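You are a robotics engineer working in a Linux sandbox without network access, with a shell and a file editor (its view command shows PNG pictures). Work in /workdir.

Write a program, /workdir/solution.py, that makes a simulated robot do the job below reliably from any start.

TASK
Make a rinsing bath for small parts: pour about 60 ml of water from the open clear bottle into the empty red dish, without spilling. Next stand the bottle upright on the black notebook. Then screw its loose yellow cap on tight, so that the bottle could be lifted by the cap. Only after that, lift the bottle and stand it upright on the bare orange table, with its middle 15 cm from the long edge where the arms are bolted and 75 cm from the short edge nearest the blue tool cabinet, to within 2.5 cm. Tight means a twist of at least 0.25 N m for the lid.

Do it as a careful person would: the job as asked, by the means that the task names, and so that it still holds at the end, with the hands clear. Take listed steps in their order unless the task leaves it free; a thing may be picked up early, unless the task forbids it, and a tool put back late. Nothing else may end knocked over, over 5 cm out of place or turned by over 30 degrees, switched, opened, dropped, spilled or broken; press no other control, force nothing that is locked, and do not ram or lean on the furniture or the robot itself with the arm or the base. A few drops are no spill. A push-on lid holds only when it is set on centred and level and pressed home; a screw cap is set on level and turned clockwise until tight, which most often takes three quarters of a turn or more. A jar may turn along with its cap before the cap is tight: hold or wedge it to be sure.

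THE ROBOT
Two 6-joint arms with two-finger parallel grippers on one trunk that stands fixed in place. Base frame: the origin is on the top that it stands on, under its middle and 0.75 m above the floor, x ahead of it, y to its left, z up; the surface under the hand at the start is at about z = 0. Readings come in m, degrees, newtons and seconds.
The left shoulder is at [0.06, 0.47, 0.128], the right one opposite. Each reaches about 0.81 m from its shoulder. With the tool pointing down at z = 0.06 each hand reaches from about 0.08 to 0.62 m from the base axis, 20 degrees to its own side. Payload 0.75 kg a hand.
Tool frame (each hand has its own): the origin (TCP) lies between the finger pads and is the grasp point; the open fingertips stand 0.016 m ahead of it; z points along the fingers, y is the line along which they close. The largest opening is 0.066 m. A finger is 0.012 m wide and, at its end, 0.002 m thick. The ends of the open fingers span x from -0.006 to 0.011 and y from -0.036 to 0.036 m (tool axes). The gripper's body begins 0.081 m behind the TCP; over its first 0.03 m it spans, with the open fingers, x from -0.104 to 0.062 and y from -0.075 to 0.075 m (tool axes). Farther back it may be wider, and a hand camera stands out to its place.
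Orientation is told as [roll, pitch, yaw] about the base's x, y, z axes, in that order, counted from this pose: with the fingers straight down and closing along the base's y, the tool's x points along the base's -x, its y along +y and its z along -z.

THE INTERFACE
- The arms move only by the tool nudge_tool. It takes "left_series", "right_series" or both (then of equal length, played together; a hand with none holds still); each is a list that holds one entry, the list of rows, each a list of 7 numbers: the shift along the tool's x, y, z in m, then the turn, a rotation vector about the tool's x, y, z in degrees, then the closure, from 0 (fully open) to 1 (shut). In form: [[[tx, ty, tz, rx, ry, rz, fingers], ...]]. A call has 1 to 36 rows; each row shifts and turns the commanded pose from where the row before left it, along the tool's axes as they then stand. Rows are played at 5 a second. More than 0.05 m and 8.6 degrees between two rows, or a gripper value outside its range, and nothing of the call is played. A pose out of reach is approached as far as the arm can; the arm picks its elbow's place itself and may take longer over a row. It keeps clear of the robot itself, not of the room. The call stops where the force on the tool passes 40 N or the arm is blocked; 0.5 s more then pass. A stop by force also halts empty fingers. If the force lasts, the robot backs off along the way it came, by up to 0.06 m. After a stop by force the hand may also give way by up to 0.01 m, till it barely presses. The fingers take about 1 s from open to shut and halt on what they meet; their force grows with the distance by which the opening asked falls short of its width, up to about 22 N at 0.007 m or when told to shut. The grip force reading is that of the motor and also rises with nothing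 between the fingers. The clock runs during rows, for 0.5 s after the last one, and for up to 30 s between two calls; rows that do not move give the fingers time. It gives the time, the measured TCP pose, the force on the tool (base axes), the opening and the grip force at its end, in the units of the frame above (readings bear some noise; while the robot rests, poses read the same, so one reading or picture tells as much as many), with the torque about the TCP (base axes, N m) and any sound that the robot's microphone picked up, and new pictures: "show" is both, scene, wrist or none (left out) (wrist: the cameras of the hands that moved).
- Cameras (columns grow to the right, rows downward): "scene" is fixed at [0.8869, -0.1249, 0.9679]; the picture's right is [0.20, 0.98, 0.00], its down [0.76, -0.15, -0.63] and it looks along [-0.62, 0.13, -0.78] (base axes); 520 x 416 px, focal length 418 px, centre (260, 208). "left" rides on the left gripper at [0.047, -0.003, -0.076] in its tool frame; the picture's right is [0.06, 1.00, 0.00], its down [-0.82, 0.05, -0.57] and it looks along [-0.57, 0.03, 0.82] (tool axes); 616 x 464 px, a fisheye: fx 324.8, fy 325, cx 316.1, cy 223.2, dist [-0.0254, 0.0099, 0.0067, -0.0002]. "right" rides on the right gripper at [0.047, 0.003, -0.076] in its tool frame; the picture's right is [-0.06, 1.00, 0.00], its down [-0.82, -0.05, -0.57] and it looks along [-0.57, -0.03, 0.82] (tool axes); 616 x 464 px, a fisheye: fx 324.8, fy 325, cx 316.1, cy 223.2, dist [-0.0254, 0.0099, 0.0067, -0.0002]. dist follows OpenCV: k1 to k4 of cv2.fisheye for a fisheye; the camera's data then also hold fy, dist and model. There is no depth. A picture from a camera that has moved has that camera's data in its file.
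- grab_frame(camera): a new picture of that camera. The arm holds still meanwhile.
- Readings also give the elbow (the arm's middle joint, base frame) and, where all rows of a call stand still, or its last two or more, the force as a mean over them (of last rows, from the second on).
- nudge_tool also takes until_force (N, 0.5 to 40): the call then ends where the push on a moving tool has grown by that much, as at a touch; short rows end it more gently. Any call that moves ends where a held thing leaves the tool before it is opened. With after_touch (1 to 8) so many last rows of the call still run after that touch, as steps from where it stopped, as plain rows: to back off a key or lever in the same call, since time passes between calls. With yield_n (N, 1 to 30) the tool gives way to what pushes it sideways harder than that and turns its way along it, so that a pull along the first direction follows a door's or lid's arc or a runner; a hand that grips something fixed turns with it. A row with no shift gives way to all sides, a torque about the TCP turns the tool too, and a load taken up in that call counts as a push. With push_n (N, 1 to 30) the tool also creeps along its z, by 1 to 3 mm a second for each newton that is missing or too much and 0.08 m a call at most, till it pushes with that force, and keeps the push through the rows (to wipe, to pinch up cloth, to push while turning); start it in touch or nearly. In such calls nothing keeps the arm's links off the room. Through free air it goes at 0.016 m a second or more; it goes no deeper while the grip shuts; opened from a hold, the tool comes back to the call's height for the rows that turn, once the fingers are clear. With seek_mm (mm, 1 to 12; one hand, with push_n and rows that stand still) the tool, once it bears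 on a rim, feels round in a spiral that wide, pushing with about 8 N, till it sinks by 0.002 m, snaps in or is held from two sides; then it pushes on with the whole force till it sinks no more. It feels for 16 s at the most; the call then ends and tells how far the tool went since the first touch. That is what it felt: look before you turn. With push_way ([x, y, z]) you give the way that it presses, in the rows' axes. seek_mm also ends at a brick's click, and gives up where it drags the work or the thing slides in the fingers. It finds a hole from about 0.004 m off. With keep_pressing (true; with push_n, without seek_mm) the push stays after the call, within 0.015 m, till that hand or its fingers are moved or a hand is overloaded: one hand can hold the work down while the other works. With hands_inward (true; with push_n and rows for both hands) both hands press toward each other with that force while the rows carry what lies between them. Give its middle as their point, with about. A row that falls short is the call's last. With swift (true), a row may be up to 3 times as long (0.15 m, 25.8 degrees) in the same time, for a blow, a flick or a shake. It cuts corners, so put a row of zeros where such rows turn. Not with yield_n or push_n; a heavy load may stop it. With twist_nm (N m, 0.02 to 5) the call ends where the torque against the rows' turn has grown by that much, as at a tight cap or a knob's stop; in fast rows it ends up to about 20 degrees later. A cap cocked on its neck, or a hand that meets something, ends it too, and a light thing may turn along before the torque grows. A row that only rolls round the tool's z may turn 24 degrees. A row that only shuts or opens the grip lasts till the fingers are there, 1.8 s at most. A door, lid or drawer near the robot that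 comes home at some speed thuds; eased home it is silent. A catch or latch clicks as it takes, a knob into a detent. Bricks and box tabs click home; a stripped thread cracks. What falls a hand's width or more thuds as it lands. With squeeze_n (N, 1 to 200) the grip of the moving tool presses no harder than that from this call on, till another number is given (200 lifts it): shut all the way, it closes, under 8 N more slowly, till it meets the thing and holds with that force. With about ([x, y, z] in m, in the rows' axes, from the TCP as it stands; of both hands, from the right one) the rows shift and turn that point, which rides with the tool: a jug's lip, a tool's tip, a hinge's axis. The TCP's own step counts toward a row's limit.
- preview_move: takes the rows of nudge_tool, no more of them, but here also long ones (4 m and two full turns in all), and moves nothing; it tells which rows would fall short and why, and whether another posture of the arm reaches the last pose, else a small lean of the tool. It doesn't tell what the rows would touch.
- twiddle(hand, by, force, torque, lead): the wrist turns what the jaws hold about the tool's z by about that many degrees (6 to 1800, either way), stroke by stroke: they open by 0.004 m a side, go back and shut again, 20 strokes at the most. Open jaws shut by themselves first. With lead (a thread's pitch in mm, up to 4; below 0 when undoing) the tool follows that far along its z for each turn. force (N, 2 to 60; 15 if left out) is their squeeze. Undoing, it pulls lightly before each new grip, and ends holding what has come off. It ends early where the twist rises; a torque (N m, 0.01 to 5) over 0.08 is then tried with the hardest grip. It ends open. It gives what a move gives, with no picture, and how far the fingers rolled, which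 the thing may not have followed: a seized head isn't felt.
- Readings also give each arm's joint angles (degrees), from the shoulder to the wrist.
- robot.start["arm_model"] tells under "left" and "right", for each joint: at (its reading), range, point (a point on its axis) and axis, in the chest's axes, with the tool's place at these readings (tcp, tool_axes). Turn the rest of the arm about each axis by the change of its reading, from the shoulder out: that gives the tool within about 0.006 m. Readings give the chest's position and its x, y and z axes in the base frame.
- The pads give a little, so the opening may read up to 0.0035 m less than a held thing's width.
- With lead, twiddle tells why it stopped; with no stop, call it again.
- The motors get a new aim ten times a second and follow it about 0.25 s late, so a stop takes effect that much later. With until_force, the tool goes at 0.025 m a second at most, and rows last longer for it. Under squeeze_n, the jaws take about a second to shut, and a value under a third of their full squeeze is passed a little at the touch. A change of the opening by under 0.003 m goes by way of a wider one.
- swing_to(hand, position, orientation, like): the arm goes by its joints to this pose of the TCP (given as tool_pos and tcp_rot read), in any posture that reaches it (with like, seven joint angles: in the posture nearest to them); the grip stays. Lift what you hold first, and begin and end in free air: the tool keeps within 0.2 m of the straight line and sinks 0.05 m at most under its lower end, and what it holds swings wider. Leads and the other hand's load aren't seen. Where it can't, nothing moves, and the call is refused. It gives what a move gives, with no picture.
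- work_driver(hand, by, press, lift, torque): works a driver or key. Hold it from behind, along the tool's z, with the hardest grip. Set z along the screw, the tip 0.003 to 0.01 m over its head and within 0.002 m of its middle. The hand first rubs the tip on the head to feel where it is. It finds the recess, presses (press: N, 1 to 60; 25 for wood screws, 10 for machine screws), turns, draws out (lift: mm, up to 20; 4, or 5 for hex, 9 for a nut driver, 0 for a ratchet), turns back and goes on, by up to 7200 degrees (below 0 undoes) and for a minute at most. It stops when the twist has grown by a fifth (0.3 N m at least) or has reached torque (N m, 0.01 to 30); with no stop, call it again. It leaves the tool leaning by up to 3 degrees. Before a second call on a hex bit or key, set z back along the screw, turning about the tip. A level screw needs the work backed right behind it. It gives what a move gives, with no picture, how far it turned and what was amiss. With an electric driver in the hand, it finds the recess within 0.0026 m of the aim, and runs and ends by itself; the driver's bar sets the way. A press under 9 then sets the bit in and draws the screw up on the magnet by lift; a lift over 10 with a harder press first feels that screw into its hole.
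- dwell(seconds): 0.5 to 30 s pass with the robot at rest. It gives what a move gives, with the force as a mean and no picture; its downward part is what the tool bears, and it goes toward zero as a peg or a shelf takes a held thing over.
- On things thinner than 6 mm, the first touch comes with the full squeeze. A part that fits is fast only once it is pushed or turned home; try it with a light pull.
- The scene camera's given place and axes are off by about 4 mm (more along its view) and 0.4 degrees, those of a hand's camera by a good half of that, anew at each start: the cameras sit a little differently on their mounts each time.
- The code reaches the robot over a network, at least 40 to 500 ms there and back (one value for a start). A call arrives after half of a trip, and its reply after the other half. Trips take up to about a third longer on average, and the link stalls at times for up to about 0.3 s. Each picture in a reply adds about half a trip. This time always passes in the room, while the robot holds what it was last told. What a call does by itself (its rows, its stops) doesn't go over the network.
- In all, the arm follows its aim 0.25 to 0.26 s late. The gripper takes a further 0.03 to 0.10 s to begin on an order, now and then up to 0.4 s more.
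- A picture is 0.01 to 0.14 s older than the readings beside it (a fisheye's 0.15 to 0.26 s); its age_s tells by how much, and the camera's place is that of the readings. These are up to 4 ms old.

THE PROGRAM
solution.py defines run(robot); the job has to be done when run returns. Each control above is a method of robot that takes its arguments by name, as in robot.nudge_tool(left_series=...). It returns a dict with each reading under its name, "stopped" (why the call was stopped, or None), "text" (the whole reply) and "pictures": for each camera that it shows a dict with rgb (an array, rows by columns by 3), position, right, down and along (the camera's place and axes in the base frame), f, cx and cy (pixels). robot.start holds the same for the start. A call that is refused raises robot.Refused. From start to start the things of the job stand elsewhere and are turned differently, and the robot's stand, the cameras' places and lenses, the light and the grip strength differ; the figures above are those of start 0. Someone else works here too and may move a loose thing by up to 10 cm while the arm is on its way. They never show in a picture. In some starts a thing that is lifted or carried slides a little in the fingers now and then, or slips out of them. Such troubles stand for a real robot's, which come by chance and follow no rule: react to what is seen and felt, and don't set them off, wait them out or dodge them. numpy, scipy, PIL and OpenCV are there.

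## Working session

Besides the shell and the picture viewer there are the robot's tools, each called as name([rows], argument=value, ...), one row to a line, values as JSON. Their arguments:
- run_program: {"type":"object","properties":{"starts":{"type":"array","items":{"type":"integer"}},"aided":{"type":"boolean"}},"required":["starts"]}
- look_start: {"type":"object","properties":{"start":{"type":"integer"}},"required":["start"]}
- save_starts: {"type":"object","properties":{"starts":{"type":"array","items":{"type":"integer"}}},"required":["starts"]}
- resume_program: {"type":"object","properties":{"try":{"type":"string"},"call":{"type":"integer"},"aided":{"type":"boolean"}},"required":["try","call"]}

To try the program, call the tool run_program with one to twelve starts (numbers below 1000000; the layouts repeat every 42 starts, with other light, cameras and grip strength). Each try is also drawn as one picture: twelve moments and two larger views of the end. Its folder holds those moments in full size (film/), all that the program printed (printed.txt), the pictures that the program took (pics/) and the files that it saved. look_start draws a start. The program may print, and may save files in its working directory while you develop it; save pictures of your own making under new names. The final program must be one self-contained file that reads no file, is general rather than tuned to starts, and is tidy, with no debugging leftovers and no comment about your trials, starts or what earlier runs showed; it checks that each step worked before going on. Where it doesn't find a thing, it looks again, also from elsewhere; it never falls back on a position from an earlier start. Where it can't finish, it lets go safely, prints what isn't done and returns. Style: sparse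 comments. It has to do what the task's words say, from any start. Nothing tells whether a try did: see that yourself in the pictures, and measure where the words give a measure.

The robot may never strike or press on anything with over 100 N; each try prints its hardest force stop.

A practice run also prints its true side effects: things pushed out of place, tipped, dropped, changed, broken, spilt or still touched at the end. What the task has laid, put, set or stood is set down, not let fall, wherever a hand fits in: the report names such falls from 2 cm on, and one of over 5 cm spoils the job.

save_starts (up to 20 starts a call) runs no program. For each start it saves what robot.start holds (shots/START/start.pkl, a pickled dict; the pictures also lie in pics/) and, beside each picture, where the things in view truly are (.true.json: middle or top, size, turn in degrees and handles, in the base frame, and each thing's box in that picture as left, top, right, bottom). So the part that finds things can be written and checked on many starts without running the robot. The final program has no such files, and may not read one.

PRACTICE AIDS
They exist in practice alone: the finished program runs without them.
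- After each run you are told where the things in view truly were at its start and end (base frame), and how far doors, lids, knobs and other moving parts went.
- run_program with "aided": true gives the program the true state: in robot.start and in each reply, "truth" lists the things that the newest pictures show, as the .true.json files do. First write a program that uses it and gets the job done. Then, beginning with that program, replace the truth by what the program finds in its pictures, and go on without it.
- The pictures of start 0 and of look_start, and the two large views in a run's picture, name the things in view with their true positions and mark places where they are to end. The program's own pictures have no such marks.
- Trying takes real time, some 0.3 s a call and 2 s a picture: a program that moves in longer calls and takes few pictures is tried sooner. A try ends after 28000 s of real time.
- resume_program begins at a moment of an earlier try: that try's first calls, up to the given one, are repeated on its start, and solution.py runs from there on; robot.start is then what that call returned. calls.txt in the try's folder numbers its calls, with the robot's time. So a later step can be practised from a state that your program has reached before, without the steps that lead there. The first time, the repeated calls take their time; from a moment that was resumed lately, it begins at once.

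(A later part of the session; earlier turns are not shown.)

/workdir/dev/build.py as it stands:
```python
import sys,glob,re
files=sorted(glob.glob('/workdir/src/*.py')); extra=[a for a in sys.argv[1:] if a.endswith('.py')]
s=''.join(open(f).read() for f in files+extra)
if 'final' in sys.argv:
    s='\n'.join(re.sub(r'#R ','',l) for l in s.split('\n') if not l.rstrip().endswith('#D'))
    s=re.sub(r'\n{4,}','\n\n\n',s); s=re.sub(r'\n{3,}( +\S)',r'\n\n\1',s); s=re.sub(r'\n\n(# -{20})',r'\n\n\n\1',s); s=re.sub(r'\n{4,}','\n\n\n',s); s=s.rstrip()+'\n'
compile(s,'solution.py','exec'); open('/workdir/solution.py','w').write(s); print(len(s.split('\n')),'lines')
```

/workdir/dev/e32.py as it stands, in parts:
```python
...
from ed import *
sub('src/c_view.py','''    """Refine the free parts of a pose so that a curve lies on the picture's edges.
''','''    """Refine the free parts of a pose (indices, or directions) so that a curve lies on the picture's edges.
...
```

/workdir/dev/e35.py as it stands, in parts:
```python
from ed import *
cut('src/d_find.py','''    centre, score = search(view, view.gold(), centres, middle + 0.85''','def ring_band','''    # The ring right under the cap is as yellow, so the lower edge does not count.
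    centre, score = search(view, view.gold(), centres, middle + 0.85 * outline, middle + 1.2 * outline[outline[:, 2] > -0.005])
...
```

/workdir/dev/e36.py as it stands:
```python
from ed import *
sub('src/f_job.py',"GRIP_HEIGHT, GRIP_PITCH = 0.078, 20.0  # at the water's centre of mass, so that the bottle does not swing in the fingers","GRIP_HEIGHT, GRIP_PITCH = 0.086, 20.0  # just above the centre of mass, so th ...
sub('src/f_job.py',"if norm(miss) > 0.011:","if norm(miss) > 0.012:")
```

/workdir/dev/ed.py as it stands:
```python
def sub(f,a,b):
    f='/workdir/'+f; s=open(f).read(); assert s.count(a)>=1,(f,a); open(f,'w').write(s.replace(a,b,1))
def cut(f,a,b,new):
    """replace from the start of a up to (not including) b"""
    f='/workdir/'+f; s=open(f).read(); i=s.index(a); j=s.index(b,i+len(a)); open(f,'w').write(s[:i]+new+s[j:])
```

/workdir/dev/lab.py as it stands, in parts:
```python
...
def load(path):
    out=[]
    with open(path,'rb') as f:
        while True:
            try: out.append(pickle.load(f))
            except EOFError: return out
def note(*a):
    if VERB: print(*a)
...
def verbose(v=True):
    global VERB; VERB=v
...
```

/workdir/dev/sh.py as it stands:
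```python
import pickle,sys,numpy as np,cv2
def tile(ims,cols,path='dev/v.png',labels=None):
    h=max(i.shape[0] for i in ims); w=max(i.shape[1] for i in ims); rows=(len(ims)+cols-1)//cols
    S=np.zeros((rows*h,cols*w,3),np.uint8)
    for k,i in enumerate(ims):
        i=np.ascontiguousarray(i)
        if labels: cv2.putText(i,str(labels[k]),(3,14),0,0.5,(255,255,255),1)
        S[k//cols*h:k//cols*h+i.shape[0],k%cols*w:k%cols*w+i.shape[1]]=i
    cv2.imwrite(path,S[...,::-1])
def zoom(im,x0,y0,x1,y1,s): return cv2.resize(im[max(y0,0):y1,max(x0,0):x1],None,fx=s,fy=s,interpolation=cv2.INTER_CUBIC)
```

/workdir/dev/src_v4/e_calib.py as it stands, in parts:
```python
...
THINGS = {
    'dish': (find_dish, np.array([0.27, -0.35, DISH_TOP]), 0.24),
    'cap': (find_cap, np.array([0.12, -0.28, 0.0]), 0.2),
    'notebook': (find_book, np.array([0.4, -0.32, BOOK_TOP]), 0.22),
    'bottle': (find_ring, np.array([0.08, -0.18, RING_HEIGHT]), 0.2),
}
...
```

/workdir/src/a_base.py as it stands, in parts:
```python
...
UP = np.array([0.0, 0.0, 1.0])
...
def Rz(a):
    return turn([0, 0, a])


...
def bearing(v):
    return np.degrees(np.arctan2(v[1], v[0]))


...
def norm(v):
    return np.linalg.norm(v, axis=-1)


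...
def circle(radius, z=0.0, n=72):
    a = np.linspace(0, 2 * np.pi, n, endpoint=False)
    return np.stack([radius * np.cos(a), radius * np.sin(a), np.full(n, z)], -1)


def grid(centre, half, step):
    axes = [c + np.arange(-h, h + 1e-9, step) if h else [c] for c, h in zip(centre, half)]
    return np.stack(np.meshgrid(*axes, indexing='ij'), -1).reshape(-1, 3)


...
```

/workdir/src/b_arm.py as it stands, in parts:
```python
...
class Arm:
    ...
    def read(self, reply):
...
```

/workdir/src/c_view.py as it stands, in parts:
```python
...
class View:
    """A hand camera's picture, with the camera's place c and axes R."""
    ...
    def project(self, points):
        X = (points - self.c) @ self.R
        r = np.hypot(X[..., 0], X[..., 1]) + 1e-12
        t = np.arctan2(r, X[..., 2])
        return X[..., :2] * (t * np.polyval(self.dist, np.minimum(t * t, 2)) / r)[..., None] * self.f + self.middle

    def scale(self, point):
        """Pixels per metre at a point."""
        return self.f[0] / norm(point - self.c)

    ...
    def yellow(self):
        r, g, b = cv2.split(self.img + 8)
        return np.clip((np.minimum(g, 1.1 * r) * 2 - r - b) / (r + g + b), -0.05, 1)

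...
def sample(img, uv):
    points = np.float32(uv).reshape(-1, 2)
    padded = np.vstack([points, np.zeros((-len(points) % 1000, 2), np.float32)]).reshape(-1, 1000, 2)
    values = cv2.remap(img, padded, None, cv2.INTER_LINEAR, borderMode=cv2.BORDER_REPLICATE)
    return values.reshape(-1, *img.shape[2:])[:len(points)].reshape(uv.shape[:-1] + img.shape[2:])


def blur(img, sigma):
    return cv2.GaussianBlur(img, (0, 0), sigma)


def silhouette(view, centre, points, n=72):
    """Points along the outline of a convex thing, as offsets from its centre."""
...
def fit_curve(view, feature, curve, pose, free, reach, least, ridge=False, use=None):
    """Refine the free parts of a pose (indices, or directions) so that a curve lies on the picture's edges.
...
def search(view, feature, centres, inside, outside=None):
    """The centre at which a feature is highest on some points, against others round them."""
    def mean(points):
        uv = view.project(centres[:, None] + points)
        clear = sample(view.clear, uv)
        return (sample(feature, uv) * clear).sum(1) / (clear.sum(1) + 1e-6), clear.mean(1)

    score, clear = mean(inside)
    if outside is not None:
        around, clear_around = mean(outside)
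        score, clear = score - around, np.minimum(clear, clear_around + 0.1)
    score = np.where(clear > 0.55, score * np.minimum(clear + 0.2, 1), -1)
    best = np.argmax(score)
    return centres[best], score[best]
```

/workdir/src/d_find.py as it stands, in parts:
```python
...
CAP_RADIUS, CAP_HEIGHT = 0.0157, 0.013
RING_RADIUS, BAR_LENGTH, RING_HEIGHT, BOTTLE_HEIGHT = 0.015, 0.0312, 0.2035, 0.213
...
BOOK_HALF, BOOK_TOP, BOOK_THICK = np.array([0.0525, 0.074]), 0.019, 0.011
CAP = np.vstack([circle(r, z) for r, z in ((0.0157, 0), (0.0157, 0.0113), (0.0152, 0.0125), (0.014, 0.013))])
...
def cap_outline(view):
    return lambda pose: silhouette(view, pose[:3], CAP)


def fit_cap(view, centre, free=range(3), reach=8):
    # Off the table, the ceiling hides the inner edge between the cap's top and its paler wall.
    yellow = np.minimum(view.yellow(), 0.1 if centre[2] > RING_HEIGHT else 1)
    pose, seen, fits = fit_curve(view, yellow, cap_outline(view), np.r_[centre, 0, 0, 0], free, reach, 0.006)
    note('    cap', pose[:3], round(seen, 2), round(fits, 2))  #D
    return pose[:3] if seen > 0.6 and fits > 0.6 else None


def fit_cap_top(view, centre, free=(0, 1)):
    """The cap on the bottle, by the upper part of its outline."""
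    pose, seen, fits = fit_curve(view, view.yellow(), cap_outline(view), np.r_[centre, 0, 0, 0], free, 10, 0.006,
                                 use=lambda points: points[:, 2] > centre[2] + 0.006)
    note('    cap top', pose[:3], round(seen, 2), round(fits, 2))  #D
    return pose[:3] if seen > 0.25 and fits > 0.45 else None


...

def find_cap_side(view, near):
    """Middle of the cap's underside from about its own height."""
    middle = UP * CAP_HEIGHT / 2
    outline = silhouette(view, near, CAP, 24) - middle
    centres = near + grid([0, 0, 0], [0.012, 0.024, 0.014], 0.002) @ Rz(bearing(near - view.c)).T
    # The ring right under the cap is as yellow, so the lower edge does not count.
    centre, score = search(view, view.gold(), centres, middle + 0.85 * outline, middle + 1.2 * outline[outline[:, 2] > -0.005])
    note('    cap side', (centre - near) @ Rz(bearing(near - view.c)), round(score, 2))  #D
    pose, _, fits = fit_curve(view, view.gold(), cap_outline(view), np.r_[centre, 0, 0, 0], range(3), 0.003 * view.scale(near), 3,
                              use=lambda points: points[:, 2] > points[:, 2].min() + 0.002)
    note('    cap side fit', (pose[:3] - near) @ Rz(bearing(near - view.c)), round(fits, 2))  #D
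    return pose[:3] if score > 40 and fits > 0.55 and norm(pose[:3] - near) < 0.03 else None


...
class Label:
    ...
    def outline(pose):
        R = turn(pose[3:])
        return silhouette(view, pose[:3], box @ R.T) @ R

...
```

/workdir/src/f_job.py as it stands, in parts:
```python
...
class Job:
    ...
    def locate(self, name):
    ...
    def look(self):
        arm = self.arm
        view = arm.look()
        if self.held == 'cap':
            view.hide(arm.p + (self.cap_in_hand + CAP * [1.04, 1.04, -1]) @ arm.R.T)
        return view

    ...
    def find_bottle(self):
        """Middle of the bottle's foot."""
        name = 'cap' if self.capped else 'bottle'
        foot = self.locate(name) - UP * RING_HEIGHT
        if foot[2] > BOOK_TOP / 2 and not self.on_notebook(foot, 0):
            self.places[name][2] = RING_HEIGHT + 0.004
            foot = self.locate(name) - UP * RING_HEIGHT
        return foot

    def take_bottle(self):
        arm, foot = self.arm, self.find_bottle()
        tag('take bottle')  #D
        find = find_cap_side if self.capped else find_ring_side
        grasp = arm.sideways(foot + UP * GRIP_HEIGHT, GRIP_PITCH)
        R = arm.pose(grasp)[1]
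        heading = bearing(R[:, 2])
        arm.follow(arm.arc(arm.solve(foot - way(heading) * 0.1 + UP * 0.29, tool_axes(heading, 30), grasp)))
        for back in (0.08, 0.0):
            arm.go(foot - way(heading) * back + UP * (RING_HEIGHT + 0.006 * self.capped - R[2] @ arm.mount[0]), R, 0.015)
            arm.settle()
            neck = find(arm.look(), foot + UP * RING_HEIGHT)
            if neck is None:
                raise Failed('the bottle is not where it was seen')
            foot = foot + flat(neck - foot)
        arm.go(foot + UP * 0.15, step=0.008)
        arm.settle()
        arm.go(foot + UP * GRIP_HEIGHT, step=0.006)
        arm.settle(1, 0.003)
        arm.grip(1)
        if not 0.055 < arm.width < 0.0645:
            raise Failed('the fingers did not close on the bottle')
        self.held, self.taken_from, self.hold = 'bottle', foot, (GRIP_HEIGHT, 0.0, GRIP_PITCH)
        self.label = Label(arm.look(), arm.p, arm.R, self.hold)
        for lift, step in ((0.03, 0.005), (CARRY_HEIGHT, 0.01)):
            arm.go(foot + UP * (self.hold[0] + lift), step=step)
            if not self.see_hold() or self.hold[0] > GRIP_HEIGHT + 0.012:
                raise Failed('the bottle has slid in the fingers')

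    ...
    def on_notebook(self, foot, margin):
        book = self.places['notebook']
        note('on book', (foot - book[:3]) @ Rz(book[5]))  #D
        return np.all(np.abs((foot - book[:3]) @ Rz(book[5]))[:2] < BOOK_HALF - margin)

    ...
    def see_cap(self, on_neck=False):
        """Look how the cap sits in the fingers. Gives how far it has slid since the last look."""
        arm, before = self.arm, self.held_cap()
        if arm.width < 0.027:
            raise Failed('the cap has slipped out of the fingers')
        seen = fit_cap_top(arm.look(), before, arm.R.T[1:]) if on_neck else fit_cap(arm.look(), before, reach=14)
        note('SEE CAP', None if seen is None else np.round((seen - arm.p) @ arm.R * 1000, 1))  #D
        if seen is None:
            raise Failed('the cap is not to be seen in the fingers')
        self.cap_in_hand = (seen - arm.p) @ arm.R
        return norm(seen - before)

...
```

```bash
cd /workdir && cp -r src dev/src_v5 && cat > dev/e37.py <<'E'
from ed import *
sub('src/c_view.py','''    best = np.argmax(score)
''','''    best = np.argmax(score * (1 - norm(centres - centres.mean(0))))
''')
sub('src/c_view.py','''"""The centre at which a feature is highest on some points, against others round them."""''','''"""The centre at which a feature is highest on some points, against others round them. The middle ones are favoured."""''')
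cut('src/d_find.py','def fit_cap_top','def find_cap_side','''def fit_cap_top(view, centre, free, least):
    """The cap on the bottle, by the upper part of its outline."""
    pose, seen, fits = fit_curve(view, view.yellow(), cap_outline(view), np.r_[centre, 0, 0, 0], free, 10, 0.006,
                                 use=lambda points: points[:, 2] > points[:, 2].min() + 0.006)
    note('    cap top', pose[:3], round(seen, 2), round(fits, 2))  #D
    return pose[:3] if seen > 0.25 and fits > least else None


def find_cap(view, near, half, free=(0, 1)):
    """Middle of the cap's underside, on the table or on the bottle."""
    inside = np.vstack([circle(0.012, 0.011, 10), circle(0.005, 0.011, 3)])
    yellow, (r, g, b) = view.yellow(), cv2.split(view.img)
    table = np.median(np.r_[0.04, yellow[(r > 1.15 * g) & (g > 1.3 * b) & (r < 1.6 * g) & (view.clear > 0)]])
    centre, score = search(view, blur(np.clip(yellow - table, 0, 0.1), 1), grid(near, [half, half, 0], 0.003), inside,
                           circle(0.026, 0.011, 12))
    note('    cap search', centre, round(score, 2))  #D
    if score < 0.04:
        return None
    if near[2] < 0.1:
        return fit_cap(view, centre, free)
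    found = fit_cap_top(view, centre, range(3), 0.8)
    if found is None or abs(found[2] - near[2]) > 0.028:
        return None
    return view.c + (found - view.c) * (near[2] - view.c[2]) / (found[2] - view.c[2])


''')
sub('src/f_job.py','fit_cap_top(arm.look(), before, arm.R.T[1:])','fit_cap_top(arm.look(), before, arm.R.T[1:], 0.45)')
cut('src/f_job.py','''        foot = self.locate(name) - UP * RING_HEIGHT
        if foot[2]''','''    def take_bottle''','''        neck = self.locate(name)
        height = RING_HEIGHT + 0.004 * self.capped + (BOOK_TOP - 0.003 * self.capped) * self.on_notebook(neck, 0)
        if abs(neck[2] - height) > 0.008:
            neck[2] = height
            neck = self.locate(name)
        return neck - UP * RING_HEIGHT

''')
E
python dev/e37.py; cat > dev/a24.py <<'E'
from lab import *
from multiprocessing import Pool
OLD={}; exec(''.join(open(f).read() for f in sorted(glob.glob('/workdir/dev/src_v5/*.py'))),OLD); OLD['note']=note
D=pickle.load(open('dev/open.pkl','rb'))
def job(k):
    e=D[k]; v=View(e['pic'],*e['cam']); cap=np.array(e['T']['cap']['centre'])-UP*0.0065
    if e['tag']=='take bottle' or e['T']['cap'].get('tilt',0)>20: return None
    half=0.027 if e['tag']=='tighten' else 0.2
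    near=THINGS['cap'][1] if e['tag']=='survey' else cap+[0.005,-0.005,0]
    o,n=OLD['find_cap'](v,near,half),find_cap(v,near,half)
    vis=sample(v.clear,v.project(cap+circle(0.015))).mean()
    f=lambda p: np.nan if p is None else norm((p-cap)[:2])*1000
    return k,cap[2]>0.1,e['tag']=='tighten',vis,f(o),f(n),np.nan if o is None or n is None else norm(o-n)*1000
with Pool(2) as P: O=np.array([r for r in P.map(job,range(len(D))) if r],float)
for name,m in (('table',O[:,1]==0),('bottle',(O[:,1]==1)&(O[:,2]==0)),('tighten',O[:,2]==1)):
    A=O[m]; print(name,len(A),'visible',(A[:,3]>0.9).sum(),'found',(A[:,4]<25).sum(),(A[:,5]<25).sum(),'false',(A[:,4]>25).sum(),(A[:,5]>25).sum(),'diff',np.nanpercentile(A[:,6],[50,90,99]))
    for r in A[(A[:,5]>25)|((A[:,3]>0.9)&np.isnan(A[:,5]))][:12]: print('   ',D[int(r[0])]['d'],D[int(r[0])]['i'],D[int(r[0])]['tag'],r[3:6].round(1))
E
time python dev/a24.py
```

```text
table 692 visible 395 found 395 395 false 0 0 diff [0.     0.001  0.0034]
    033_start12 82 locate cap [ 1. nan nan]
    033_start12 95 locate cap [ 1. nan nan]
    039_start27 65 locate notebook [ 1. nan nan]
    039_start27 66 locate notebook [ 1. nan nan]
    039_start27 67 locate notebook [ 1. nan nan]
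    039_start27 74 locate bottle [ 1. nan nan]
    039_start27 79 locate cap [ 1. nan nan]
    041_start24 1 survey [0.9 nan nan]
bottle 115 visible 112 found 101 107 false 11 0 diff [  0.3241   1.3366 199.4814]
    039_start23 72 locate notebook [ 1. nan nan]
    039_start23 73 locate bottle [  1.  152.9   nan]
    039_start23 86 locate notebook [ 1.  89.7  nan]
    039_start23 87 locate bottle [  1.  257.2   nan]
    039_start23 108 locate notebook [  1.  134.9   nan]
    039_start23 109 locate bottle [  1.  118.5   nan]
    041_start23 103 locate cap [  1.  107.2   nan]
tighten 195 visible 195 found 195 195 false 0 0 diff [0.2014 0.5163 0.7609]
real	0m47.201s
user	1m7.960s
sys	0m20.532s
```

```bash
cd /workdir && cat > dev/a25.py <<'E'
from lab import *
D=pickle.load(open('dev/open.pkl','rb'))
e=[e for e in D if e['d']=='041_start23' and e['i']==103][0]
v=View(e['pic'],*e['cam']); cap=np.array(e['T']['cap']['centre'])-UP*0.0065
verbose(); find_cap(v,cap,0.2); find_cap(v,cap,0.03); print(cap)
yellow, (r, g, b) = v.yellow(), cv2.split(v.img)
print(np.median(np.r_[0.04, yellow[(r > 1.15 * g) & (g > 1.3 * b) & (r < 1.6 * g) & (v.clear > 0)]]))
u=v.project(cap+[-0.008,-0.002,0.013]).astype(int); print(v.img[u[1],u[0]],yellow[u[1],u[0]])
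verbose(False)
# side views
S=[e for e in D if e['tag']=='take bottle' and e['T']['cap']['centre'][2]>0.2 and e['p'][2]>0.2 and norm(np.array(e['T']['cap']['centre'])-e['cam'][0])<0.2]
print(len(S))
def side(feat,least):
  def new(view, near):
    middle = UP * CAP_HEIGHT / 2
    outline = silhouette(view, near, CAP, 24) - middle
    centres = near + grid([0, 0, 0], [0.012, 0.024, 0.014], 0.002) @ Rz(bearing(near - view.c)).T
    F=feat(view)
    centre, score = search(view, F, centres, middle + 0.85 * outline, middle + 1.2 * outline[outline[:, 2] > -0.005])
    pose, seen, fits = fit_curve(view, F, cap_outline(view), np.r_[centre, 0, 0, 0], range(3), 0.003*view.scale(near), least,use=lambda points: points[:, 2] > points[:,2].min() + 0.002)
    return pose[:3],score,fits
  return new
def f1(v):
    r,g,b=cv2.split(v.img); return np.minimum(r,1.3*g)-1.6*b
def f2(v):
    r,g,b=cv2.split(v.img); return np.clip(np.minimum(r,1.3*g)-2*b-np.maximum(g-r,0)*3,0,None)
def f3(v):
    r,g,b=cv2.split(v.img); return np.clip(np.minimum(2*r-g,1.6*g)-2*b-np.maximum(0.65*r-g,0)*2,0,None)
rng=np.random.default_rng(0)
for name,f in (('gold',side(View.gold,3)),('f1',side(f1,3)),('f2',side(f2,3)),('f3',side(f3,3))):
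    A=[]
    for e in S:
        v=View(e['pic'],*e['cam']); true=np.array(e['T']['cap']['centre'])-UP*0.0065; Rr=Rz(bearing(true-v.c)); out=[]
        for k in range(4):
            p,s,ft=f(v,true+rng.normal(0,1,3)*[0.005,0.005,0.002]); out.append(np.r_[(p-true)@Rr*1000,s,ft])
        A.append(np.array(out))
    print(name,sum(np.ptp(o[:,0])>3 for o in A),sum(o[:,4].min()<0.6 for o in A));print(np.percentile(np.vstack(A),[0,2,10,50,98],axis=0).round(2))
E
python dev/a25.py
```

```text
    cap search [ 0.406  -0.425   0.2225] 0.08
    cap top [ 0.4643 -0.4501  0.1688] 0.51 0.49
    cap search [ 0.369  -0.33    0.2225] 0.07
    cap top [ 0.3707 -0.3284  0.2258] 0.53 1.0
[ 0.378  -0.321   0.2225]
0.034274194
[254. 254. 194.] 0.08264463
97
gold 3 1
[[-13.16 -13.29  -2.48  65.86   0.56]
 [-12.71 -11.68  -0.42  83.86   0.69]
 [ -7.36 -10.68   0.97  94.1    0.74]
 [ -1.39   1.73   3.05 115.22   0.86]
 [ 11.75  12.02   7.47 139.95   0.98]]
f1 7 5
[[-22.41 -12.03  -3.25  69.21   0.48]
 [-11.76 -11.57  -0.92  86.26   0.6 ]
 [ -9.62 -10.67   0.16 108.17   0.72]
 [ -1.26   1.75   2.38 131.38   0.84]
 [ 12.04  12.09   6.64 178.96   1.  ]]
f2 5 4
[[-12.25 -12.17  -3.31  66.56   0.43]
 [ -8.94 -11.85  -0.96  74.6    0.62]
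 [ -5.54 -11.1    0.19  84.23   0.71]
 [  2.74   1.71   2.44 100.93   0.86]
 [ 15.98  12.13   6.97 134.47   1.  ]]
f3 4 1
[[-10.86 -12.05  -3.34  80.56   0.6 ]
 [-10.46 -11.65  -1.01 103.09   0.67]
 [ -6.2  -10.83   0.11 114.52   0.74]
 [  0.67   1.55   2.32 134.95   0.88]
 [ 14.27  12.86   7.87 178.24   1.  ]]
```

```bash
cd /workdir && sed -i 's/np.clip(yellow - table, 0, 0.1), 1)/np.clip(yellow - table, 0, 0.06), 1)/; s/    if score < 0.04:/    if score < 0.03:/; s/if score > 40 and fits > 0.55/if score > 30 and fits > 0.55/' src/d_find.py && python dev/a24.py
```

```text
table 692 visible 395 found 395 391 false 0 0 diff [0.     0.0018 0.0047]
    030_start6 4 survey [1.  6.5 nan]
    030_start6 6 survey [1.  0.5 nan]
    033_start12 82 locate cap [ 1. nan nan]
    033_start12 95 locate cap [ 1. nan nan]
    039_start27 65 locate notebook [ 1. nan nan]
    039_start27 66 locate notebook [ 1. nan nan]
    039_start27 67 locate notebook [ 1. nan nan]
    039_start27 74 locate bottle [ 1. nan nan]
    039_start27 79 locate cap [ 1. nan nan]
    039_start34 6 survey [1.  2.6 nan]
    039_start34 7 survey [1.  2.7 nan]
    041_start24 1 survey [0.9 nan nan]
bottle 115 visible 112 found 101 109 false 11 0 diff [  0.3301   1.5342 205.403 ]
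    039_start23 72 locate notebook [ 1. nan nan]
    039_start23 73 locate bottle [  1.  152.9   nan]
    039_start23 86 locate notebook [ 1.  89.7  nan]
    039_start23 87 locate bottle [  1.  257.2   nan]
    039_start23 108 locate notebook [  1.  134.9   nan]
    039_start23 109 locate bottle [  1.  118.5   nan]
tighten 195 visible 195 found 195 195 false 0 0 diff [0.2014 0.5164 0.761 ]
```

```bash
cd /workdir && sed -i 's/np.clip(yellow - table, 0, 0.06), 1)/np.clip(yellow - table, 0, 0.075), 1)/' src/d_find.py && python dev/a24.py | grep -v 039_start23; cat > dev/a26.py <<'E'
from lab import *
D=pickle.load(open('dev/open.pkl','rb')); ims=[]
for d,i in (('033_start12',82),('039_start27',65),('039_start27',79),('030_start6',4),('039_start34',6),('041_start24',1)):
    e=[e for e in D if e['d']==d and e['i']==i][0]
    v=View(e['pic'],*e['cam']); cap=np.array(e['T']['cap']['centre']); u=v.project(cap).astype(int)
    ims.append(zoom(np.pad(e['pic']['rgb'],((60,60),(60,60),(0,0))),u[0],u[1],u[0]+120,u[1]+120,2))
tile(ims,6)
E
python dev/a26.py
```

```text
table 692 visible 395 found 395 394 false 0 0 diff [0.     0.0013 0.0037]
    030_start6 6 survey [1.  0.5 nan]
    033_start12 82 locate cap [ 1. nan nan]
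    033_start12 95 locate cap [ 1. nan nan]
    039_start27 65 locate notebook [ 1. nan nan]
    039_start27 66 locate notebook [ 1. nan nan]
    039_start27 67 locate notebook [ 1. nan nan]
    039_start27 74 locate bottle [ 1. nan nan]
    039_start27 79 locate cap [ 1. nan nan]
    041_start24 1 survey [0.9 nan nan]
bottle 115 visible 112 found 101 109 false 11 0 diff [  0.3301   1.5342 205.403 ]
tighten 195 visible 195 found 195 195 false 0 0 diff [0.2014 0.5164 0.761 ]
```

View /workdir/dev/v.png

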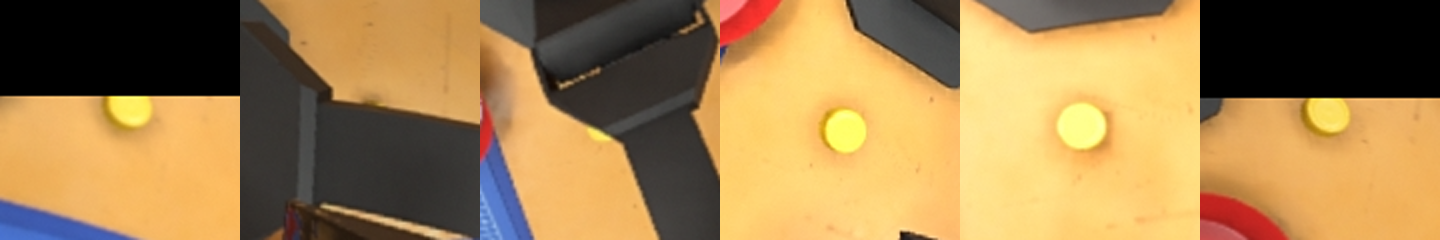

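```bash
cd /workdir && python dev/build.py
```

```text
1389 lines
```

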